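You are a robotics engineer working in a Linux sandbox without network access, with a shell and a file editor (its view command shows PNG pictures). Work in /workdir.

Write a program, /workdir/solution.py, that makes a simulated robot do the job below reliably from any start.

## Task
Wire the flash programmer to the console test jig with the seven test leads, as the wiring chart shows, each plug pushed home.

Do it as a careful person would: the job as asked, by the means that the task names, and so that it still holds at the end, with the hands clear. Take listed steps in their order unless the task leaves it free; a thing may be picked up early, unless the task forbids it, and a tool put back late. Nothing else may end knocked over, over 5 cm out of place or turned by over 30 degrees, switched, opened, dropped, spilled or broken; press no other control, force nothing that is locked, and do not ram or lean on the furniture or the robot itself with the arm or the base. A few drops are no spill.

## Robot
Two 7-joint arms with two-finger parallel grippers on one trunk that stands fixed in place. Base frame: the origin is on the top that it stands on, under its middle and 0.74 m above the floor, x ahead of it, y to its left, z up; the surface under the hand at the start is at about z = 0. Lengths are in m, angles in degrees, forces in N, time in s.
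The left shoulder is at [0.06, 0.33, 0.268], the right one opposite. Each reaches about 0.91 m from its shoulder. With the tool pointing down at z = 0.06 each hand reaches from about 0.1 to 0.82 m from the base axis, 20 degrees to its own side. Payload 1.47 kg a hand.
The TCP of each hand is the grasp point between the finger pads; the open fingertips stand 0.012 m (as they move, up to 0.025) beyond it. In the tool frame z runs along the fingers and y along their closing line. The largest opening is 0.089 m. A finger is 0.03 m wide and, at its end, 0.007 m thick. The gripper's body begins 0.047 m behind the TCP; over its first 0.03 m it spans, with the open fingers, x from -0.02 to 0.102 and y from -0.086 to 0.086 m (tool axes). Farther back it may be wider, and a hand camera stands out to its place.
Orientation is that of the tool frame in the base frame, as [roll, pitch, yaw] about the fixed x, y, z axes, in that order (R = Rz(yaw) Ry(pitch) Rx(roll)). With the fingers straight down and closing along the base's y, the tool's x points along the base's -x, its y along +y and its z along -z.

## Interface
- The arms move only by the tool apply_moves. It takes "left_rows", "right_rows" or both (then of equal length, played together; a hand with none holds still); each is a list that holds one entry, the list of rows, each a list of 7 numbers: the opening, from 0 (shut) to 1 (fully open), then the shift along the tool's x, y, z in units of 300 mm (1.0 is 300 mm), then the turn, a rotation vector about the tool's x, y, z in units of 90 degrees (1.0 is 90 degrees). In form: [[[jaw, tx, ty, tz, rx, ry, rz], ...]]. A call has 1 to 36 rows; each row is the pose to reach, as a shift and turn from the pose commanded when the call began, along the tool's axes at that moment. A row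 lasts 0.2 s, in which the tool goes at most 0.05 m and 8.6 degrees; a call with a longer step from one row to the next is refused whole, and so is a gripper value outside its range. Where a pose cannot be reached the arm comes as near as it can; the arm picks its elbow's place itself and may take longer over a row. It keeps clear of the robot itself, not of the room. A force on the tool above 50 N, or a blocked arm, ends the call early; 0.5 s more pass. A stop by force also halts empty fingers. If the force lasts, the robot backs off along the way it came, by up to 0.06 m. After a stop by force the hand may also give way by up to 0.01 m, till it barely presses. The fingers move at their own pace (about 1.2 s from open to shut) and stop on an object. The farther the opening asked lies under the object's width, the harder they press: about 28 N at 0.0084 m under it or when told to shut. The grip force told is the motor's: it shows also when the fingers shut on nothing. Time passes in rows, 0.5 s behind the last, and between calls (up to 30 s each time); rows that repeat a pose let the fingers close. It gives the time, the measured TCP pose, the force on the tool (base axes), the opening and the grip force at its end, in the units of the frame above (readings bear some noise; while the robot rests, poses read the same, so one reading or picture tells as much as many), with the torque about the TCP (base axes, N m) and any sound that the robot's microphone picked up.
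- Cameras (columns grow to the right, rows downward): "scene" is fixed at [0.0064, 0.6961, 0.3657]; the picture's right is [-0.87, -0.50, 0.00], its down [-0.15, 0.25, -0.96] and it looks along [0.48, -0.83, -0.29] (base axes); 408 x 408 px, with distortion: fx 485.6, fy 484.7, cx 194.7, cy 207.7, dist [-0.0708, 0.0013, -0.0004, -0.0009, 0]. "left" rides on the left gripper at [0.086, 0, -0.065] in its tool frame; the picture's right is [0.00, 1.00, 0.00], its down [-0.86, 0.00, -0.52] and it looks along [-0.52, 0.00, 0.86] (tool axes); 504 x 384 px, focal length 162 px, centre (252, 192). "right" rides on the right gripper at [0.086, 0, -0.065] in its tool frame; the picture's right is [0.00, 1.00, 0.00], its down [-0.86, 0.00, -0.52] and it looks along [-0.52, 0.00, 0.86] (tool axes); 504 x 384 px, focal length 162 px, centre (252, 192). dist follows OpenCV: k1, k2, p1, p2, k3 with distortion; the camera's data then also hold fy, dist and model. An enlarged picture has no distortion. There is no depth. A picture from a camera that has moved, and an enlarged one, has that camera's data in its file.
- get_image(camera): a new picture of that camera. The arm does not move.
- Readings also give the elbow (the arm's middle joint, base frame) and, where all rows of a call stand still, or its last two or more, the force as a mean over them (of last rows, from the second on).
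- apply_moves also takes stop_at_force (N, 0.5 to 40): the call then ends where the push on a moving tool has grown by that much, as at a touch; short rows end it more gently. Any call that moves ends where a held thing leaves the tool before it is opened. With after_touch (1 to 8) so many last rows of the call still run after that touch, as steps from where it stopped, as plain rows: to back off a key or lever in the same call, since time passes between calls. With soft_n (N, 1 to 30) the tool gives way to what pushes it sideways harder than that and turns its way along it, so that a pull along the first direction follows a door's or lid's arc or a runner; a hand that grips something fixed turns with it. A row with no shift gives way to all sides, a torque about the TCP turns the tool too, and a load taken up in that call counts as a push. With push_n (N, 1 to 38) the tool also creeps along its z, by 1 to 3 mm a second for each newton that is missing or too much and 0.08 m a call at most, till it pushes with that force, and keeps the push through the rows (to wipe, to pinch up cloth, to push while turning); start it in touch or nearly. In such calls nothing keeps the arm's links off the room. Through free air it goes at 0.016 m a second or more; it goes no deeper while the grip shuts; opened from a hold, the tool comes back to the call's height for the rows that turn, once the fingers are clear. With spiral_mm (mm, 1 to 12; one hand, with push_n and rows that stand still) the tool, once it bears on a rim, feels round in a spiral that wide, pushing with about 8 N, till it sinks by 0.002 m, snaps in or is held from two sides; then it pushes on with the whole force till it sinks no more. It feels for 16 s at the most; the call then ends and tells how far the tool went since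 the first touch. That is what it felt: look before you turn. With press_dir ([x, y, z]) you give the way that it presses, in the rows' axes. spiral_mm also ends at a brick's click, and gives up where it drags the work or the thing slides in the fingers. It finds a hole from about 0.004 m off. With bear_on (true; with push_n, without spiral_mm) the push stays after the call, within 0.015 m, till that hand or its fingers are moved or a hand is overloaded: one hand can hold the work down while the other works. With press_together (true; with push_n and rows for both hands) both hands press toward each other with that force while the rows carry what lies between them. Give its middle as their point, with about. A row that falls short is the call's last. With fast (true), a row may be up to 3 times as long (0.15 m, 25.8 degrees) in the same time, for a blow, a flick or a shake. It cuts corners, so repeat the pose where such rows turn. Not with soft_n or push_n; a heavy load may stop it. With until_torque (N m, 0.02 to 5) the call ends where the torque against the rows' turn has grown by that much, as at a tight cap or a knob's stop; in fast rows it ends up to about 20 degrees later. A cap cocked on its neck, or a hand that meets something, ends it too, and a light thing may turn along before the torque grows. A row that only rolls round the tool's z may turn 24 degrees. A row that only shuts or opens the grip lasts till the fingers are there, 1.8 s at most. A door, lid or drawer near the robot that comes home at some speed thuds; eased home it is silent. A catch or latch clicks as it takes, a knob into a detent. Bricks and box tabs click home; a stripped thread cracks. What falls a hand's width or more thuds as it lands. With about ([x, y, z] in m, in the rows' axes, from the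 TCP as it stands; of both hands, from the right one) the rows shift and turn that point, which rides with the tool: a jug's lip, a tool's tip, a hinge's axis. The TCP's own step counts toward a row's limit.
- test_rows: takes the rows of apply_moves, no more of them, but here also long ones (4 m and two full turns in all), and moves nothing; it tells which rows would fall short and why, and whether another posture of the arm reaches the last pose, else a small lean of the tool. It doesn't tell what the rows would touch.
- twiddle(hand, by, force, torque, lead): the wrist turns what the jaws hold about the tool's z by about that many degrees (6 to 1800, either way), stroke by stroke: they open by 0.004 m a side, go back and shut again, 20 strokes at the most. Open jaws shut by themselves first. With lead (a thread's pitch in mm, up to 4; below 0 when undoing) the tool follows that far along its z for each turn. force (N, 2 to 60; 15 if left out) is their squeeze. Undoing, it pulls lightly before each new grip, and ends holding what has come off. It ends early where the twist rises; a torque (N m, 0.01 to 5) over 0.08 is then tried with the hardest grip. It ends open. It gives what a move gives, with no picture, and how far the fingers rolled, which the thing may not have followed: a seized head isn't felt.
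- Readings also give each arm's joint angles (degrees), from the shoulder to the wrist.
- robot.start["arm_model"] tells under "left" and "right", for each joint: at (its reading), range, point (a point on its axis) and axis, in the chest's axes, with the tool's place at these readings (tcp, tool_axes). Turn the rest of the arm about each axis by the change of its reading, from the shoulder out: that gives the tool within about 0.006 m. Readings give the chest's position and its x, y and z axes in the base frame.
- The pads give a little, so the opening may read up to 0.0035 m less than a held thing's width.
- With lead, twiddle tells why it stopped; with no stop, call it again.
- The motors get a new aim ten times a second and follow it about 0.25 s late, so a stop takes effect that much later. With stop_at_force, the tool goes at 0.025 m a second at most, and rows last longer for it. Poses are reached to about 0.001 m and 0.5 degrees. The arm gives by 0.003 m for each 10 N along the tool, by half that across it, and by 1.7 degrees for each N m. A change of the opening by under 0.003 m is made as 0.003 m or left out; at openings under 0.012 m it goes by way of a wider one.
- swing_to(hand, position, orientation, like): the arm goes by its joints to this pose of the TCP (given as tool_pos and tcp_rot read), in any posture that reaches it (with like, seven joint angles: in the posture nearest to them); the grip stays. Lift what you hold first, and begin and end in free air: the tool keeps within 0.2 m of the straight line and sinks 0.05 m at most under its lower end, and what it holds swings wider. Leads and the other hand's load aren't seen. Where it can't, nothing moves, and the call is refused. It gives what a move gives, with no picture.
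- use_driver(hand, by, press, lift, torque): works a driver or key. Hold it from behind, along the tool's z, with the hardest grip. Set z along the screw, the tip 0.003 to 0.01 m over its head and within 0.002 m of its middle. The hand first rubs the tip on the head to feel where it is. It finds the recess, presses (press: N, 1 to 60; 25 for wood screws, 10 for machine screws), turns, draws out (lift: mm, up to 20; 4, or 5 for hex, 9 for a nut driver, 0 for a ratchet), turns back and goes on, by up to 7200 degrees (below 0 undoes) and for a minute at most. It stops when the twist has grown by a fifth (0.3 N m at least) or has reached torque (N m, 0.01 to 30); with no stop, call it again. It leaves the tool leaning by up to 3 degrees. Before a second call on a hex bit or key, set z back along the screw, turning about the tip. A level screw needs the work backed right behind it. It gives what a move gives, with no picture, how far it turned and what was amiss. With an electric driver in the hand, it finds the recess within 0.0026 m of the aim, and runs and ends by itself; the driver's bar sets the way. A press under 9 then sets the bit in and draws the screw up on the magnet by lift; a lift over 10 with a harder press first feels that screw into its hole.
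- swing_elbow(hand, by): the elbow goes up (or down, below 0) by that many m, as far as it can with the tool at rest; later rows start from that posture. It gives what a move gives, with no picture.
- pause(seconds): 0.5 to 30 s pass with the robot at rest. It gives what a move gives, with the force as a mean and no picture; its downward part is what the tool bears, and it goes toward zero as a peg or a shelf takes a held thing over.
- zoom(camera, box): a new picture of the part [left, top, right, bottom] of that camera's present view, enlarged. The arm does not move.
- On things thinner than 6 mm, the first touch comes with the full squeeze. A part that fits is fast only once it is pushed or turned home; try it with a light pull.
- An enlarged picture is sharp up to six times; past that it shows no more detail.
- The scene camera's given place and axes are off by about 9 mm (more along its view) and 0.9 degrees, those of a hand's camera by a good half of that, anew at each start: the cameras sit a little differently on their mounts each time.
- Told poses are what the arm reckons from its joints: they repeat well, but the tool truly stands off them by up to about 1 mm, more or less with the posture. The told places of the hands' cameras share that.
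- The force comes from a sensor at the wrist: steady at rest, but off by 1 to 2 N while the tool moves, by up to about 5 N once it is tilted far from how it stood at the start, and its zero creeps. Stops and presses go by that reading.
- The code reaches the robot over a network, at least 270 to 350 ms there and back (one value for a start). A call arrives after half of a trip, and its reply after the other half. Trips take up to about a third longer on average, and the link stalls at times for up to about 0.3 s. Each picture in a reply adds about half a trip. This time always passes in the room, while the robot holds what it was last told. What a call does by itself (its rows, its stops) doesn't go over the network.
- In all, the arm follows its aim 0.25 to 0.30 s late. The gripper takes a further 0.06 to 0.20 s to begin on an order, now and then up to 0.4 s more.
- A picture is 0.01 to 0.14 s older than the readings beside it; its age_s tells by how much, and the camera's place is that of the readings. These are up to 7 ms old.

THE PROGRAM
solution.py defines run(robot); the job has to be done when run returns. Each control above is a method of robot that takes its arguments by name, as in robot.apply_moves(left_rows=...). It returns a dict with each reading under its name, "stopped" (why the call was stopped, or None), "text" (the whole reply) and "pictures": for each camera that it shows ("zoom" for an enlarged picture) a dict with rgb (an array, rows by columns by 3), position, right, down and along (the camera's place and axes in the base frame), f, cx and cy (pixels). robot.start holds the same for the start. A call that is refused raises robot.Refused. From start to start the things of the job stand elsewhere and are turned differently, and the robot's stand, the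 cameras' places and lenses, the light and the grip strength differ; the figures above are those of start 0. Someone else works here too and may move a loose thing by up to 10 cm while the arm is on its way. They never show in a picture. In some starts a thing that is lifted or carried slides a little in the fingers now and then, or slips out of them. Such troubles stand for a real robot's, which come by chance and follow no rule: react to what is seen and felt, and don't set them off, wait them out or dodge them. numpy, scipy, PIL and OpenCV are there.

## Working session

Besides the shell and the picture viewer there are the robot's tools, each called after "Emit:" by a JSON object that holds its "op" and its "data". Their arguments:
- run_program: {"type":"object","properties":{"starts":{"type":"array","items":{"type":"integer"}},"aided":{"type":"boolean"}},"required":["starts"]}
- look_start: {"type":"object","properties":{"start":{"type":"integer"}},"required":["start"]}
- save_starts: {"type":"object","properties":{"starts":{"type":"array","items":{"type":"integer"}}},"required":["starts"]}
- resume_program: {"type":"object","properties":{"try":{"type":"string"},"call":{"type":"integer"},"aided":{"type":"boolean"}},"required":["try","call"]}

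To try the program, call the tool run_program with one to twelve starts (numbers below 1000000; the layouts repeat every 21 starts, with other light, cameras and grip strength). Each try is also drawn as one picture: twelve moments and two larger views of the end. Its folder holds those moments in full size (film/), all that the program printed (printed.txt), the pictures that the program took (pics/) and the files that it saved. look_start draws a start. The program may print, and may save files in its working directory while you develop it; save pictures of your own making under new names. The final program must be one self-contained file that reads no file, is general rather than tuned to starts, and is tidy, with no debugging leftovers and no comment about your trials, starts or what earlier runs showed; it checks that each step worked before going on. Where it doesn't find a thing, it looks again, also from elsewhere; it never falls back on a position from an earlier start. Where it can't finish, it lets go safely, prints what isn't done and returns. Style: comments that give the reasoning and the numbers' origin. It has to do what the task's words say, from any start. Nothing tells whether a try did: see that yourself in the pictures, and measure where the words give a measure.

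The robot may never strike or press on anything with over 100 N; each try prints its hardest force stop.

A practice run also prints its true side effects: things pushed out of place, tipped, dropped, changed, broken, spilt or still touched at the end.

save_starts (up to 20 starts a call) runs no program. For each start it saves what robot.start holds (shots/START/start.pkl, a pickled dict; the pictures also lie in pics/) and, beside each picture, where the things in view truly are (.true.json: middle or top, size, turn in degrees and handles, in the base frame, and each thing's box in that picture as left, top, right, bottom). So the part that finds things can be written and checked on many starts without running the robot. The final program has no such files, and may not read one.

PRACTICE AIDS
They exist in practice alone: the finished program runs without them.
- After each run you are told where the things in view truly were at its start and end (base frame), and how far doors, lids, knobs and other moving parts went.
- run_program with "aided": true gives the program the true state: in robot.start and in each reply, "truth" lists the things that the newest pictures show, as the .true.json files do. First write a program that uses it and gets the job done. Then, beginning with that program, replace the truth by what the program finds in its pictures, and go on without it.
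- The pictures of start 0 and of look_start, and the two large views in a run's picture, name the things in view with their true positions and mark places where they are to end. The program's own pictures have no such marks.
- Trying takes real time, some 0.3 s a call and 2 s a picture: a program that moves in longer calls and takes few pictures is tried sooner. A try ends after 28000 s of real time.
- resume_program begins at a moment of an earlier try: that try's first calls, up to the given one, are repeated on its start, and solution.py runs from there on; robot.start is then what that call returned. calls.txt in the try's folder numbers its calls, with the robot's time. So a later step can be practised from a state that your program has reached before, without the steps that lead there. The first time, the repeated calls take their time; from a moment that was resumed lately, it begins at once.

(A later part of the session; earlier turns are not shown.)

```bash
cd /workdir && ls && ls parts dev runs | head -150 && wc -l parts/* && cat build.sh lg.sh
```

```text
__pycache__
build.sh
dev
lg.sh
parts
pics
runs
shots
solution.py
start0
view
dev:
base.py
c1.py
c2.py
cam.py
e1.py
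e10.py
e11.py
e2.py
e3.py
e4.py
e5.py
e6.py
e7.py
e8.py
e9.py
h.py
kin.py
mont.py
rec.py
sub.py
t1.py
t2.py
t3.py
t4.py
tr.py
v.py

parts:
10_head.py
20_arm.py
30_box.py
40_chart.py
50_bench.py
60_job.py

runs:
003_start0
004_start0
005_start0
006_start0
007_start0
007_start21
007_start42
008_start0
009_start1
009_start10
009_start12
009_start14
009_start16
009_start19
009_start20
009_start3
009_start6
009_start7
009_start8
009_start9
010_start0
010_start1
010_start14
010_start2
010_start3
010_start4
010_start5
010_start9
011_start0
011_start10
011_start12
011_start14
011_start2
011_start3
012_start0
012_start10
012_start12
012_start14
012_start2
012_start3
013_start0
014_start1
014_start12
015_start0
015_start1
015_start12
015_start3
015_start8
015_start9
  146 parts/10_head.py
  151 parts/20_arm.py
  181 parts/30_box.py
   80 parts/40_chart.py
  222 parts/50_bench.py
  453 parts/60_job.py
 1233 total
#!/bin/sh
cd /workdir && cat parts/*.py dev/rec.py > solution.py && python -m py_compile solution.py && echo built
#!/bin/sh
# compact log
grep -v "^  #\|cand\|plan\|^follow\|^chart\|^hover\|^CAL\|^fit\|^eased\|^refine\|^hold\|no grasp\|^push.*\] $\|Not done" runs/$1/log.txt | sed 's/np.float64//g; s/np.float32//g; s/array//g; s/\([0-9]\.[0-9]\{3\}\)[0-9]*/\1/g; s/  */ /g; s/np\.//g; s/,* 0.005\]/]/g; s/Grasp(middle=([^)]*), //; s/[(),]//g; s/PRINT Trying again/!!/; s/^push.*snap/SNAP/; s/^entry \([0-9]\) \([^ ]*\) \([^ ]*\).*/e\1:\3/; s/SURVEY/\nS/; s/STEP//; s/depth=0.021//; s/flat=True_*//; s/roll=0//' | cut -c1-${2:-110} | tr '\n' ' ' | sed 's/ S \([0-9]\)/\nS\1/g; s/  */ /g'; echo
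```

```bash
cd /workdir && cat parts/10_head.py parts/20_arm.py
```

```text
"""Wire the flash programmer to the console test jig with the seven test leads.

The robot finds the two rows of sockets, corrects its hand cameras on them and
reads the wiring chart.  Then it repeats: look over the bench, take a plug that
lies free (or first draw one out by its cable), push it home and check it.
The left hand serves the programmer and the right hand the jig.

Lengths are in m, forces in N and angles in degrees, in the base frame.
"""
from dataclasses import dataclass

import cv2
import numpy as np
from scipy import ndimage
from scipy.optimize import least_squares, linear_sum_assignment, minimize
from scipy.spatial.transform import Rotation

HANDS = ("left", "right")
SIDE = {"left": 1, "right": -1}
OTHER = {"left": "right", "right": "left"}
UP = np.array([0.0, 0.0, 1.0])

# Hues of the coloured leads, once a picture is balanced on the grey bench.
HUES = {"red": 1, "orange": 20, "yellow": 45, "green": 128, "blue": 225}
COLOURS = (*HUES, "black", "white")

# Both boxes, as measured in rectified pictures.
SOCKETS = 7
SOCKET_PITCH = 0.030
SOCKET_Z = 0.030
BOX_HALF_LENGTH = 0.114
BOX_DEPTH = 0.082
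BOX_TOP = 0.055

# A plug, along its axis from the middle of its square body, measured likewise.
PLUG_HALF_WIDTH = 0.0055
BODY_HALF_LENGTH = 0.012
PIN_TIP = 0.026
CONE_END = -0.022
CABLE_RADIUS = 0.0016
CABLE_LENGTH = 0.42

# The gripper, from the robot's data sheet.
FULL_OPENING = 0.089
FINGERTIP = 0.025           # beyond the TCP when the fingers are nearly shut

# Middle and radius of what the robot itself stands on: its two arms and its camera's pole.
ROBOT_FEET = [(np.array([0.06, 0.33, 0]), 0.068), (np.array([0.06, -0.33, 0]), 0.068), (np.array([0.02, 0, 0]), 0.075)]


class Trouble(Exception):
    """A step did not go as it should; the text says what was seen or felt."""


# ---------------------------------------------------------------- geometry

def heading(yaw):
    angle = np.radians(yaw)
    return np.stack([np.cos(angle), np.sin(angle), 0 * angle], -1)


def bearing(vector):
    return np.degrees(np.arctan2(vector[..., 1], vector[..., 0]))


def wrap(angle):
    return (angle + 180) % 360 - 180


def at_height(points, z):
    return np.asarray(points) * [1, 1, 0] + z * UP


def apart(first, second):
    """Distance as seen from above."""
    return np.linalg.norm((first - second)[..., :2], axis=-1)


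def tool_down(yaw=0.0, pitch=0.0, roll=0.0):
    """Fingers down, the camera looking towards yaw; pitch leans the fingers that way, roll to the left of it."""
    turn = Rotation.from_euler("ZYX", [yaw, -pitch, roll], degrees=True)
    return turn.as_matrix() @ np.diag([-1.0, 1.0, -1.0])


def lattice(origin, across, down, columns, rows):
    """Points of a plane, laid out as the pixels of a picture."""
    return origin + columns[None, :, None] * across + rows[:, None, None] * down


def span(half, step):
    count = int(round(half / step))
    return np.arange(-count, count + 1) * step


class View:
    """A picture with its camera.  mount is the camera's shift and turn (rad) off its told place."""

    def __init__(self, picture, mount):
        self.picture = picture
        self.rgb = picture["rgb"]
        told = Rotation.from_matrix(np.column_stack([picture[k] for k in ("right", "down", "along")]))
        self.position = np.asarray(picture["position"]) + told.apply(mount[:3])
        self.axes = (told * Rotation.from_rotvec(mount[3:])).as_matrix()
        self.focal = picture["f"]
        self.centre = np.array([picture["cx"], picture["cy"]]) - 0.5

    def project(self, points):
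        local = (points - self.position) @ self.axes
        return local[..., :2] / np.maximum(local[..., 2:], 1e-3) * self.focal + self.centre

    def on_level(self, pixels, z):
        """Where the rays of these pixels meet the height z."""
        flat = (np.asarray(pixels, float) - self.centre) / self.focal
        rays = np.concatenate([flat, np.ones(flat.shape[:-1] + (1,))], -1) @ self.axes.T
        return self.position + rays * (z - self.position[2]) / rays[..., 2:]

    def sample(self, points):
        """The picture's colours at a lattice of points."""
        pixels = self.project(points).astype(np.float32)
        return cv2.remap(self.rgb, pixels, None, cv2.INTER_LINEAR, borderMode=cv2.BORDER_REPLICATE)

    def shows(self, points):
        pixels = self.project(points)
        return ((pixels >= 0) & (pixels < self.rgb.shape[1::-1])).all(-1)

    def behind_fingers(self, points):
        """The nearly shut fingers fill a wedge that begins a little under the picture's middle."""
        right, down = np.moveaxis((self.project(points) - self.centre) / self.focal, -1, 0)
        return (down > 0.08) & (np.abs(right) < 0.15 + 0.5 * down)

    def grey(self, points):
        return self.sample(points).mean(2, dtype=np.float32)


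def best_match(image, template):
    """Best correlation of a template, and its place in pixels off the image's middle (right, down)."""
    scores = cv2.matchTemplate(image, template, cv2.TM_CCOEFF_NORMED)
    _, score, _, (column, row) = cv2.minMaxLoc(scores[1:-1, 1:-1])
    offset = []
    for index, size, (before, peak, after) in ((column, scores.shape[1], scores[row + 1, column:column + 3]),
                                               (row, scores.shape[0], scores[row:row + 3, column + 1])):
        fraction = (after - before) / (2 * max(2 * peak - before - after, 1e-6))
        offset.append(index + 1 + np.clip(fraction, -1, 1) - (size - 1) / 2)
    return score, np.array(offset)


# ---------------------------------------------------------------- arms

class Arm:
    """One arm with its gripper and hand camera."""

    def __init__(self, robot, hand, sounds):
        self.robot, self.hand, self.side, self.sounds = robot, hand, SIDE[hand], sounds
        model = robot.start["arm_model"][hand]
        chest = np.array(robot.start["chest position"])
        self.model_joints = np.array(model["at"])
        self.model_points = np.array(model["point"]) + chest
        self.model_axes = np.array(model["axis"])
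        self.model_tool = np.array(model["tcp"]) + chest, np.array(model["tool_axes"]).T
        self.limits = np.array(model["range"]).T
        self.shoulder = at_height(self.model_points[0], 0)
        # The robot does not keep its links off the room, and a wall may stand beside the bench.
        # So the elbow stays near the shoulder, unless things on the bench show that there is more room.
        self.elbow_limit = abs(self.shoulder[1]) + 0.085
        self.mount = np.zeros(6)
        self.take_readings(robot.start)
        self.opening = self.width

    def take_readings(self, reply):
        def reading(name):
            return reply[f"{self.hand}_{name}"]
        self.position = np.array(reading("tool_pos"))
        self.axes = Rotation.from_euler("xyz", reading("tcp_rot"), degrees=True).as_matrix()
        self.joints = np.array(reading("joint angles"))
        self.width = reading("grip_width")
        self.force = np.array(reply.get(f"{self.hand}_mean force", reading("wrist_force")))
        self.stopped = reply["stopped"]
        self.heard = str(reply.get("heard", ""))
        if self.heard:
            self.sounds.append(self.heard)
        self.aim = self.position, self.axes

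    def look(self, box):
        return View(self.robot.zoom(camera=self.hand, box=list(box))["pictures"]["zoom"], self.mount)

    def forward(self, joints):
        """The tool's pose, and a point and the direction of each joint's axis."""
        turns = Rotation.from_rotvec(self.model_axes * np.radians(joints - self.model_joints)[:, None]).as_matrix()
        turn, shift, points, axes = np.eye(3), np.zeros(3), [], []
        for step, point, axis in zip(turns, self.model_points, self.model_axes):
            points.append(turn @ point + shift)
            axes.append(turn @ axis)
            shift, turn = shift + turn @ (point - step @ point), turn @ step
        return turn @ self.model_tool[0] + shift, turn @ self.model_tool[1], np.array(points), np.array(axes)

    def inverse(self, joints, position, axes, rounds=4):
        """The least change of the joints that reaches a pose, which is how the robot chooses too."""
        for _ in range(rounds):
            tool, tool_axes, points, directions = self.forward(joints)
            error = np.r_[position - tool, Rotation.from_matrix(axes @ tool_axes.T).as_rotvec()]
            if np.linalg.norm(error) < 0.002:
                break
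            jacobian = np.vstack([np.cross(directions, tool - points).T, directions.T])
            for _ in range(2):      # the second time without joints that would pass their limits
                change = np.degrees(jacobian.T @ np.linalg.solve(jacobian @ jacobian.T + 1e-4 * np.eye(6), error))
                jacobian = jacobian * ((joints + change > self.limits[0]) & (joints + change < self.limits[1]))
            joints = joints + change * min(1, 20 / max(np.abs(change).max(), 1e-6))
        return joints

    def check_elbow(self, poses):
        joints = self.joints
        allowed = max(self.elbow_limit, abs(self.forward(joints)[2][3, 1]) + 0.03)
        for position, axes, _ in poses:
            joints = self.inverse(joints, position, axes)
            if abs(self.forward(joints)[2][3, 1]) > allowed:
                raise Trouble(f"the {self.hand} elbow would swing out too far")

    def move(self, *legs, loaded=False, **options):
        """Go through the legs in one call.

        Rows count from the pose last commanded.  In free air that is the measured pose; a loaded
        arm is bent away from it, so there the last aim is used.
        """
        origin, origin_axes = self.aim if loaded else (self.position, self.axes)
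        position, axes, opening, poses = origin, origin_axes, self.opening, []
        for leg in legs:
            shift = np.zeros(3) if leg.position is None else leg.position - position
            turn = np.zeros(3) if leg.axes is None else Rotation.from_matrix(leg.axes @ axes.T).as_rotvec()
            opening = opening if leg.opening is None else leg.opening
            count = int(max(np.linalg.norm(shift) / leg.step, np.degrees(np.linalg.norm(turn)) / 8.2)) + 1
            for part in [*np.arange(1, count + 1) / count, *[1] * leg.rest]:
                poses.append((position + part * shift, Rotation.from_rotvec(part * turn).as_matrix() @ axes, opening))
            position, axes, _ = poses[-1]
        self.check_elbow(poses)
        for first in range(0, len(poses), 36):
            batch = poses[first:first + 36]
            rows = [np.r_[min(gap / FULL_OPENING, 1), (place - origin) @ origin_axes / 0.3,
                          Rotation.from_matrix(origin_axes.T @ turned).as_rotvec(degrees=True) / 90].tolist()
                    for place, turned, gap in batch]
            self.take_readings(self.robot.apply_moves(**{f"{self.hand}_rows": [rows]}, **options))
            origin, origin_axes, self.opening = batch[-1]
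            if self.stopped:
                return
            self.aim = origin, origin_axes

    def travel(self, *legs, **options):
        """A move through free air, which has to arrive."""
        self.move(*legs, **options)
        if self.stopped:
            raise Trouble(self.stopped)
        if np.linalg.norm(self.position - self.aim[0]) > 0.008:
            raise Trouble(f"the {self.hand} hand fell short of its aim")

    def unwrapped(self, yaw, position):
        """A yaw within the one turn that the wrist has: it begins along the arm and goes round by the outside."""
        first = bearing(position - self.shoulder) - self.side * 25
        return first + self.side * (self.side * (yaw - first) % 360)

    def way_to(self, position, yaw, step=0.045):
        """Legs to a pose with the fingers down, turning the way round that the wrist can."""
        start = at_height(self.position, max(self.position[2], position[2]))
        halfway = (self.unwrapped(bearing(-self.axes[:, 0]), self.position) + self.unwrapped(yaw, position)) / 2
        return (Leg(start, step=step), Leg((start + position) / 2, tool_down(halfway), step=step),
                Leg(position, tool_down(yaw), step=step, rest=1))

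    def reach(self, points):
        """How far points lie inside the part of the bench where this hand works with its fingers down.

        The elbow cannot fold enough for the bench within 0.23 m of the arm's foot.
        """
        radius = apart(points, self.shoulder)
        return np.minimum.reduce([radius - 0.23, 0.6 - radius, self.side * points[..., 1] + 0.06, points[..., 0] - 0.11])

    def elbow_up(self, position, axes):
        """The joints that reach a pose with the elbow straight over the line from shoulder to hand."""
        swing = -self.side * bearing(position - self.shoulder)
        return self.inverse(np.array([swing, -10, 0, 130, 0, 60, -150.0]), position, axes, rounds=30)

    def swing(self, position, axes):
        """Go to a pose by the joints, into the posture with the elbow up."""
        angles = Rotation.from_matrix(axes).as_euler("xyz", degrees=True)
        self.take_readings(self.robot.swing_to(hand=self.hand, position=position.tolist(), orientation=angles.tolist(),
                                               like=self.elbow_up(position, axes).tolist()))
        if self.stopped:
            raise Trouble(self.stopped)


@dataclass
class Leg:
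    """A straight part of a move.  What is None stays as it is; rest counts rows of standing still."""
    position: np.ndarray = None
    axes: np.ndarray = None
    opening: float = None
    step: float = 0.045
    rest: int = 0
```

```bash
cd /workdir && sed -n 1,420p parts/60_job.py
```

```text
# ---------------------------------------------------------------- the job

BOX_NAMES = {"left": "programmer", "right": "jig"}

# Parts of a hand camera's picture that are enlarged: left, top, right, bottom.
WIDE_VIEW = (84, 50, 420, 306)
FACE_VIEW = (126, 96, 378, 288)
CHART_VIEW = (126, 70, 378, 262)
SURVEY_VIEW = (88, 0, 416, 250)
HOVER_VIEW = (168, 100, 336, 228)
SOCKET_VIEW = (126, 140, 378, 332)
HELD_VIEW = (199, 204, 305, 284)

# Where the left hand waits, with its camera over the leads; the right one is its mirror image.
PARK = np.array([0.375, 0.24, 0.29])
PARK_AXES = tool_down(0, -16)

# Heights of the TCP.  At the first two the fingertips clear the boxes, at the third the loose plugs.
HOVER_Z = 0.095
CARRY_Z = 0.087
DRAG_Z = 0.041

# A plug is held behind its middle, so that its body sticks out 4 mm from the 30 mm wide fingers.
GRIP_BACK = 0.0075
# How far the plug's axis lies beyond the TCP.  The deep grip leaves the fingertips 1.5 mm over the
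# bench; the shallow one 4 mm, so that they pass over cables.
DEEP_GRIP = 0.0211
SHALLOW_GRIP = 0.0236
PLUG_OPENING = 0.019        # leaves the fingers room between two plugs in their sockets
CABLE_OPENING = 0.014

# The fingers' and knuckles' outline at PLUG_OPENING, in tool axes.
HAND_OUTLINE = np.array([[x, side * y, z] for x in (-0.016, 0, 0.016) for side in (-1, 1)
                         for y, z in ((0.005, 0.025), (0.0225, 0.0175), (0.026, -0.010), (0.031, -0.019), (0.0365, -0.027))])


@dataclass
class Grasp:
    """How to take a plug; flat says that it lies on the bare bench, so that its place in the hand is known."""
    middle: np.ndarray
    yaw: float
    roll: float
    depth: float
    flat: bool

    @property
    def axes(self):
        return tool_down(self.yaw, 0, self.roll)

    @property
    def tcp(self):
        return self.middle - GRIP_BACK * heading(self.yaw) - self.depth * self.axes[:, 2]


def grip_point(box, index, depth, pin_in):
    """The TCP when the pin of a plug, held at this depth, is pin_in inside a socket."""
    return box.socket(index) + (pin_in - PIN_TIP - GRIP_BACK) * box.inward + depth * UP


def trail(chain, targets):
    """Where a chain lies after its last point is dragged straight to each target: each link follows the next."""
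    lengths = apart(chain[1:], chain[:-1])
    chains = np.repeat(chain[None], len(targets), axis=0)
    for part in np.linspace(0, 1, 21)[1:]:
        chains[:, -1] = chain[-1] + part * (targets - chain[-1])
        for index in reversed(range(len(lengths))):
            link = chains[:, index] - chains[:, index + 1]
            chains[:, index] = chains[:, index + 1] + lengths[index] * heading(bearing(link))
    return chains


class Job:
    def __init__(self, robot):
        self.robot, self.sounds = robot, []
        self.arms = {hand: Arm(robot, hand, self.sounds) for hand in HANDS}
        self.boxes, self.wiring, self.bench = {}, {}, None
        self.home = set()           # (colour, hand) of the plugs that are in
        self.failures = []          # where grips have gone wrong

    # ---- getting to know the scene

    def park(self, arm):
        """Rise clear of everything, to where the hand's camera overlooks its half of the bench."""
        if arm.position[2] < 0.135:
            arm.move(Leg(at_height(arm.position, 0.14), step=0.025))
        arm.swing(PARK * [1, arm.side, 1], PARK_AXES)

    def calibrate(self, arm, first_look):
        """Find this hand's box, and look at its rings from several sides to correct the camera's mount."""
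        arm.travel(Leg(first_look, tool_down(0, 20), 0.0, rest=1))
        view = arm.look(WIDE_VIEW)
        box, sightings = find_box(view, BOX_NAMES[arm.hand])
        shots = [(view.picture, sightings)]
        box.pose, mount, scatter = fit_mount(box, arm.mount, shots)
        for yaw, pitch, back, z in ((0, 22, 0.03, 0.105), (0, 0, 0, 0.10), (45, 10, 0, 0.11), (-12, 12, 0.04, 0.14)):
            yaw *= arm.side
            arm.travel(Leg(at_height(box.pose, z) - back * heading(yaw), tool_down(yaw, pitch), rest=1))
            picture = arm.look(FACE_VIEW).picture
            shots.append((picture, box.sight_rings(View(picture, mount))))
            if len(shots[-1][1]) < 4:
                raise Trouble(f"the {box.name}'s sockets are not where they seemed to be")
            box.pose, mount, scatter = fit_mount(box, mount, shots)
        note('CAL', arm.hand, box.pose, mount, scatter)
        if scatter > 1.2:       # a good fit leaves under 0.6 pixels
            raise Trouble(f"the views of the {box.name} do not agree")
        box.memorise([View(picture, mount) for picture, _ in shots])
        self.boxes[arm.hand], arm.mount = box, mount
        arm.elbow_limit = max(arm.elbow_limit, arm.side * box.pose[1] + 0.33)

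    def look_at_chart(self, arm, offset):
        """The chart leans behind the gap between the boxes."""
        arm.travel(Leg(at_height(self.boxes["left"].pose, 0) + offset, tool_down(0, 28), rest=1))
        self.wiring = read_chart(arm.look(CHART_VIEW), self.boxes)

    def prepare(self):
        def from_several_places(step, arm, places):
            for place in places:
                try:
                    return step(arm, np.array(place))
                except Trouble as trouble:
                    print(f"Looking again: {trouble}")
                    last = trouble
            raise last

        for arm in self.arms.values():
            self.park(arm)
        for hand in ("right", "left"):
            arm = self.arms[hand]
            from_several_places(self.calibrate, arm, [(x, arm.side * y, 0.16) for x, y in (
                (0.36, 0.135), (0.33, 0.09), (0.40, 0.2), (0.28, 0.13), (0.43, 0.05), (0.36, 0.27))])
            if hand == "left":
                from_several_places(self.look_at_chart, arm, [(0.05, -0.10, 0.28), (0.02, -0.13, 0.29), (0.02, -0.06, 0.30),
                                                              (-0.03, -0.18, 0.30), (0.09, -0.02, 0.31)])
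            self.park(arm)

    def seat(self, colour, hand):
        """The middle and yaw of a plug that is home."""
        box = self.boxes[hand]
        return box.socket(self.wiring[colour][hand]) - BODY_HALF_LENGTH * box.inward, box.yaw

    def survey(self):
        """Look over the bench from both parked hands."""
        views = [self.arms[hand].look(SURVEY_VIEW) for hand in HANDS]
        for hand, view in zip(HANDS, views):
            self.boxes[hand].follow(view)
        self.bench = Bench(views, self.boxes, np.array([0.26, -0.02, 0]), 0.26, 0.48)
        dump(self)

    # ---- planning

    def room(self, points):
        """Whether sets of points (the last axis but one) keep off the boxes, their plugs and the robot's feet."""
        free = np.ones(points.shape[:-1], bool)
        for box in self.boxes.values():
            free &= (box.distance(points) > 0.002) | (points[..., 2] > BOX_TOP + 0.003)
        for middle, yaw in (self.seat(*plug) for plug in self.home):
            for back in (0, 0.015, 0.03):
                free &= (apart(points, middle - back * heading(yaw)) > 0.012) | (points[..., 2] > SOCKET_Z + 0.01)
        for foot, radius in ROBOT_FEET:
            free &= apart(points, foot) > radius + 0.01
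        return free.all(-1)

    def failed_at(self, point):
        return sum(apart(point, place) < 0.012 for place in self.failures)

    def plug_grasp(self, arm, bench, colour, middle, yaw):
        """The way to take a plug where it lies, or None."""
        clearance = bench.clearance(colour, np.array([middle + PIN_TIP * heading(yaw), middle - 0.045 * heading(yaw)]))

        def gap(back, front, half_width):
            return bench.at(clearance, patch(middle, yaw, back, front, half_width, 0.001)).min()

        thick = ndimage.minimum_filter(clearance == 0, 7).astype(np.float32)
        crowded = bench.at(thick, patch(middle, yaw, -0.026, 0.012, 0.022)).max() > 0
        covered = gap(-0.02, 0.008, 0.001) == 0
        depth = DEEP_GRIP if gap(-0.024, 0.009, 0.017) > 0 else SHALLOW_GRIP
        flat = gap(-0.016, 0.012, 0.007) > 0
        if not (covered or crowded):
            for roll in (0, 10, -10):       # leaning the hand away gets it nearer to a box
                grasp = Grasp(middle, yaw, roll, SHALLOW_GRIP if roll else depth, flat)
                if arm.reach(grasp.tcp) > 0 and self.room(grasp.tcp + HAND_OUTLINE @ grasp.axes.T):
                    return grasp
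        note('   no grasp', colour, middle, 'covered', covered, 'crowded', crowded, 'reach', arm.reach(middle))
        return None

    def places(self, arm, colour, cable):
        """A grid of places to which a hand may bring a lead that has this much cable up to its other end."""
        points = self.bench.points[::10, ::10].reshape(-1, 3)
        good = (arm.reach(points) > 0.005) & (np.abs(points[:, 1]) < 0.4)
        good &= self.bench.at(ndimage.distance_transform_edt(~self.bench.bulky), points) * MAP_STEP > 0.05
        for hand, box in self.boxes.items():
            good &= (box.distance(points) > 0.075) & (points[:, 0] < box.pose[0])
            if (colour, hand) in self.home:
                good &= apart(points, self.seat(colour, hand)[0]) < cable - 0.03
        return points[good]

    def rate_places(self, arm, clearance, middles, yaws):
        """How well plugs would lie at these poses for a hand to take them; 1 is the best."""
        rating = np.minimum(self.bench.at(clearance, patch(middles, yaws, -0.024, 0.016, 0, 0.008)).min(-1) / 0.02, 1)
        rating -= 30 * np.maximum(0.025 - arm.reach(middles), 0)
        for box in self.boxes.values():
            rating -= 30 * np.maximum(0.07 - box.distance(middles), 0)
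        return rating

    def plan_draw(self, end, taker):
        """Where to pinch a cable and drag it, for its plug to come to lie well for the hand taker.

        Returns (arm, point, yaw, target), or None.
        """
        bench, plans = self.bench, []
        clearance = bench.clearance(end.colour, end.path)
        for index in range(9, LEAD_LINKS - 20, 3):
            point, yaw = end.path[index], bearing(end.path[index - 2] - end.path[index + 2])
            arm = max(self.arms.values(), key=lambda arm: min(arm.reach(point), 0.01) + 0.001 * (arm is taker))
            gap = bench.at(clearance, patch(point, yaw, -0.017, 0.017, 0)).min()
            shown = bench.at(bench.shares[end.colour], end.path[index - 2:index + 3]).min()
            hand = at_height(point, FINGERTIP) + HAND_OUTLINE @ tool_down(yaw).T
            targets = self.places(arm, end.colour, (LEAD_LINKS - index) * LINK)
            # A cable can be pulled, but hardly pushed.
            targets = targets[(apart(targets, point) > 0.04) & (np.abs(wrap(bearing(point - targets) - yaw)) < 95)
                              & (arm.reach((targets + point) / 2) > 0)]
            if arm.reach(point) < 0 or gap < 0.005 or shown < 0.2 or not self.room(hand) or not len(targets):
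                continue
            chains = trail(end.path[np.r_[0, 6:index + 1:3]], targets)
            ratings = (self.rate_places(taker, clearance, chains[:, 0], bearing(chains[:, 0] - chains[:, 1]))
                       + 2 * min(gap / 0.016, 1) - 2 * apart(targets, point) - 2 * index * LINK - self.failed_at(point))
            plans.append((ratings.max(), (arm, point, yaw, targets[ratings.argmax()])))
            note('   plan', index, gap, ratings.max(), targets[ratings.argmax()], chains[ratings.argmax(), 0])
        return max(plans, key=lambda plan: plan[0])[1] if plans else None

    def loose_leads(self):
        """For each unfinished lead its (end, hand) pairs.  Leads near the boxes come first, before others hang over them."""
        leads = []
        for colour in COLOURS:
            hands = [hand for hand in HANDS if (colour, hand) not in self.home]
            if hands:
                ends = self.bench.loose_ends(colour, [self.seat(colour, hand) for hand in HANDS if hand not in hands])
                leads.append(list(zip(sorted(ends, key=lambda end: -end.position[1]), hands)))
        return sorted((sorted(lead, key=lambda pair: -pair[0].position[0]) for lead in leads if lead),
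                      key=lambda lead: -lead[0][0].position[0])

    def choose(self):
        """The next step, as (method, arguments), or None."""
        for lead in self.loose_leads():
            for end, hand in lead:
                if end.seen and self.failed_at(end.position) < 2:
                    grasp = self.plug_grasp(self.arms[hand], self.bench, end.colour, end.position, end.yaw)
                    if grasp:
                        return self.connect, (self.arms[hand], end.position, grasp, end.colour)
            for end, hand in lead:
                plan = self.plan_draw(end, self.arms[hand])
                if plan:
                    return self.draw, (*plan, end.colour)
        return None

    # ---- handling

    def hover(self, arm, point, yaw, opening):
        """A close look at a point of the bench, with the hand ready to come down on it."""
        legs = arm.way_to(at_height(point + 0.008 * heading(yaw), HOVER_Z), yaw)
        legs[1].opening = opening
        arm.travel(*legs[1:])
        return Bench([arm.look(HOVER_VIEW)], self.boxes, point, 0.08, 0.08)

    def lower(self, arm, position, axes=None):
        """Come straight down, slowly enough to stop at whatever is in the way."""
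        arm.move(Leg(at_height(position, arm.position[2] - 0.005), axes), Leg(position, step=0.005, rest=1), stop_at_force=8)
        if np.linalg.norm(arm.position - position) > 0.0035:
            raise Trouble(f"the {arm.hand} hand met something on its way down")

    def grip(self, arm, least, most):
        arm.move(Leg(opening=0.0, rest=2), loaded=True)
        if not least < arm.width < most:
            raise Trouble(f"the {arm.hand} fingers shut to {arm.width * 1000:.1f} mm")

    def let_go(self, arm):
        """Take the load off, open and rise."""
        arm.move(Leg(arm.position, arm.axes, rest=1), Leg(opening=PLUG_OPENING, rest=1),
                 Leg(arm.position + 0.02 * UP, step=0.01), Leg(at_height(arm.position, max(arm.position[2], 0.14))),
                 loaded=True)

    def draw(self, arm, point, yaw, target, colour):
        """Pinch a cable and drag it, so that its plug comes out into the open."""
        # The fingers grip as well either way round; the wrist has the most play with the camera inboard.
        flip = 180 * (abs(wrap(yaw - arm.side * 110)) > 90)
        close = self.hover(arm, point, yaw + flip, CABLE_OPENING)
        strength, point, yaw = close.fit_cable(colour, point, yaw + flip)
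        note('cable', strength, point, yaw)
        if strength < 0.3:
            raise Trouble(f"the {colour} cable is no longer there")
        point = close.views[0].on_level(close.views[0].project(point), CABLE_RADIUS)
        self.lower(arm, at_height(point, FINGERTIP), tool_down(yaw))
        self.grip(arm, 0.001, 0.005)
        last_yaw = arm.side * np.clip(arm.side * (arm.unwrapped(yaw, point) + wrap(bearing(point - target) + flip - yaw)), 0, 240)
        arm.travel(*arm.way_to(at_height(target, DRAG_Z), last_yaw, step=0.015), Leg(at_height(target, DRAG_Z - 0.006)))
        self.let_go(arm)

    def pick(self, arm, grasp, colour):
        close = self.hover(arm, grasp.middle, grasp.yaw, PLUG_OPENING)
        plugs = [plug for plug in close.plugs(colour) if apart(plug[1], grasp.middle) < 0.015]
        note('hover', plugs)
        if not plugs:
            raise Trouble(f"the {colour} plug is no longer there")
        # The survey, which has traced the cable, is the surer about which end is the pin.
        turn = (plugs[0][2] - grasp.yaw + 90) % 180 - 90
        grasp.middle, grasp.yaw = close.fit_plug(colour, plugs[0][1], grasp.yaw + turn)
        note('fit', grasp.middle, grasp.yaw)
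        self.lower(arm, grasp.tcp, grasp.axes)
        self.grip(arm, 0.0095, 0.0122)

    def put_down(self, arm, colour):
        """Lay the held plug on a bare spot near by."""
        clearance = self.bench.clearance(colour, np.array([arm.position, arm.position + 0.04 * arm.axes[:, 0]]))
        places = self.places(arm, colour, CABLE_LENGTH)
        yaws = arm.side * np.arange(30.0, 151, 15)[:, None]
        turns = np.abs(wrap(yaws - bearing(-arm.axes[:, 0])))
        ratings = self.rate_places(arm, clearance, places, yaws) - 3 * apart(places, arm.position) - turns / 600
        turn, place = np.unravel_index(ratings.argmax(), ratings.shape)
        spot = Grasp(places[place], yaws[turn, 0], 0, SHALLOW_GRIP, True)
        note('put down', spot, ratings.max())
        arm.travel(*arm.way_to(at_height(spot.tcp, CARRY_Z), spot.yaw, step=0.02), Leg(spot.tcp + 0.02 * UP, step=0.02))
        arm.move(Leg(spot.tcp, step=0.005), stop_at_force=5)
        self.let_go(arm)

    def connect(self, arm, middle, grasp, colour):
        """Take a plug and push it home.  One that lies askew on other leads is first laid down flat."""
        box, index, holder = self.boxes[arm.hand], self.wiring[colour][arm.hand], self.arms[OTHER[arm.hand]]
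        self.pick(arm, grasp, colour)
        if not grasp.flat:
            return self.put_down(arm, colour)
        self.enter(arm, box, index, grasp.depth)
        try:
            self.hold(holder, box, index)
            self.push_home(arm, box, grip_point(box, index, grasp.depth, 0))
            self.home.add((colour, arm.hand))
            arm.move(Leg(opening=PLUG_OPENING), loaded=True)
        finally:
            self.release(holder, box)
        self.let_go(arm)

    def enter(self, arm, box, index, depth):
        """Bring the held plug to its socket and feel the pin in, up to where the spring contact begins."""
        def tcp(pin_in, rise=0.0):
            return grip_point(box, index, depth + rise, pin_in)

        arm.travel(*arm.way_to(at_height(tcp(-0.012), CARRY_Z), box.yaw, step=0.02))
        box.refine(arm.look(SOCKET_VIEW))
        self.lower(arm, tcp(-0.007, 0.001), tool_down(box.yaw))
        # The fingers centre the plug sideways, but it may sit higher or lower between them.
        for rise in (0.001, 0.0035, -0.0015, 0.006):
            arm.move(Leg(tcp(-0.004, rise), step=0.005), Leg(tcp(0.0085, rise), step=0.002, rest=2), stop_at_force=9)
            pin_in = (arm.position - tcp(0)) @ box.inward
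            note('entry', index, rise, pin_in, (arm.position - tcp(0)) @ box.rightward, (arm.position - tcp(0))[2], arm.force)
            if pin_in > 0.004:
                return
            arm.move(Leg(tcp(-0.005, rise), step=0.005), loaded=True)
        raise Trouble(f"the pin did not find its socket in the {box.name}")

    def hold(self, arm, box, index):
        """Press a box onto the bench with the shut fingers; on its own it slides sooner than a plug goes in.

        The hand leans away from the plugging one and back along the chart, which leaves 2 cm to
        either.  It keeps to the box's inner third, since the jig carries a circuit board beyond it.
        """
        inboard = -arm.side * box.rightward
        beside = (box.socket(index) - box.socket(SOCKETS // 2)) @ inboard + 0.075
        axes = tool_down(box.yaw - arm.side * 32, -10, -arm.side * 34)
        spot = (at_height(box.pose, BOX_TOP + 0.012) + np.clip(beside, 0.05, 0.1) * inboard
                + (0.025 if beside < 0.12 else 0.055) * box.inward - FINGERTIP * axes[:, 2])
        arm.travel(Leg(spot + 0.06 * inboard + 0.04 * UP, axes, 0.0), Leg(spot + 0.01 * UP, step=0.025),
                   Leg(spot, step=0.006, rest=1))
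        # Under load the arm gives outwards, so pressing a little towards its shoulder makes the push upright.
        way = 0.4 * heading(bearing(arm.shoulder - spot)) - UP
        arm.move(Leg(rest=10), push_n=27, press_dir=(way / np.linalg.norm(way) @ arm.axes).tolist(), bear_on=True)
        note('hold', arm.position - spot, arm.force, way)
        if arm.stopped or arm.force[2] < 12 or arm.position[2] < spot[2] - 0.015:
            raise Trouble(f"the {arm.hand} hand could not hold the {box.name}")

    def release(self, arm, box):
        """Take the holding hand back by the way it came."""
        above = arm.position + 0.03 * UP
        arm.move(Leg(above, step=0.012), Leg(above - 0.05 * arm.side * box.rightward + 0.02 * UP, step=0.03, rest=1))
        arm.move(Leg(PARK * [1, arm.side, 1], PARK_AXES, rest=1))

    def push_home(self, arm, box, mouth):
        """Push till the plug snaps in, at about 14 N.  mouth is the TCP with the pin's tip in the socket's mouth.

        The arm acts as a spring of 1.7 N per mm, so aiming beyond the seat sets the force.  As it
        gives, it also bears down on the plug, unless the aim rises by 0.4 of that way.
        """
        line = arm.position - ((arm.position - mouth) @ box.inward) * box.inward
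        for beyond in (0.010, 0.013, 0.016):
            arm.move(Leg(line + (0.0105 + beyond) * box.inward + 0.4 * beyond * UP, step=0.002, rest=2), loaded=True)
            note('push', beyond, (arm.position - mouth) @ box.inward, arm.force, arm.heard)
            if "snap" in arm.heard or arm.stopped:
                break
        snapped = "snap" in arm.heard
        arm.move(Leg(arm.position - 0.001 * box.inward, step=0.004, rest=2), loaded=True)
        note('eased', (arm.position - mouth) @ box.inward, arm.force, arm.heard)
        if not snapped:
            raise Trouble(f"the plug did not snap into the {box.name}")

    def recover(self, arm, colour):
        """Free the hand after a step has failed, without dropping a plug."""
        if 0.008 < arm.width and arm.opening == 0:
            arm.move(Leg(arm.position + 0.022 * arm.axes[:, 0], step=0.004), loaded=True)
            try:
                return self.put_down(arm, colour)
            except (Trouble, self.robot.Refused) as trouble:
                print(f"While laying the {colour} plug down: {trouble}")
        self.let_go(arm)

    def inspect(self, arm):
        box = self.boxes[arm.hand]
        arm.travel(Leg(at_height(box.pose, 0.12) + 0.03 * box.inward, tool_down(0), rest=1))
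        arm.look(FACE_VIEW)
        arm.travel(Leg(at_height(box.pose, 0.13) + 0.055 * box.inward, tool_down(0), rest=1))
        arm.look((126, 40, 378, 232))
        self.park(arm)
```

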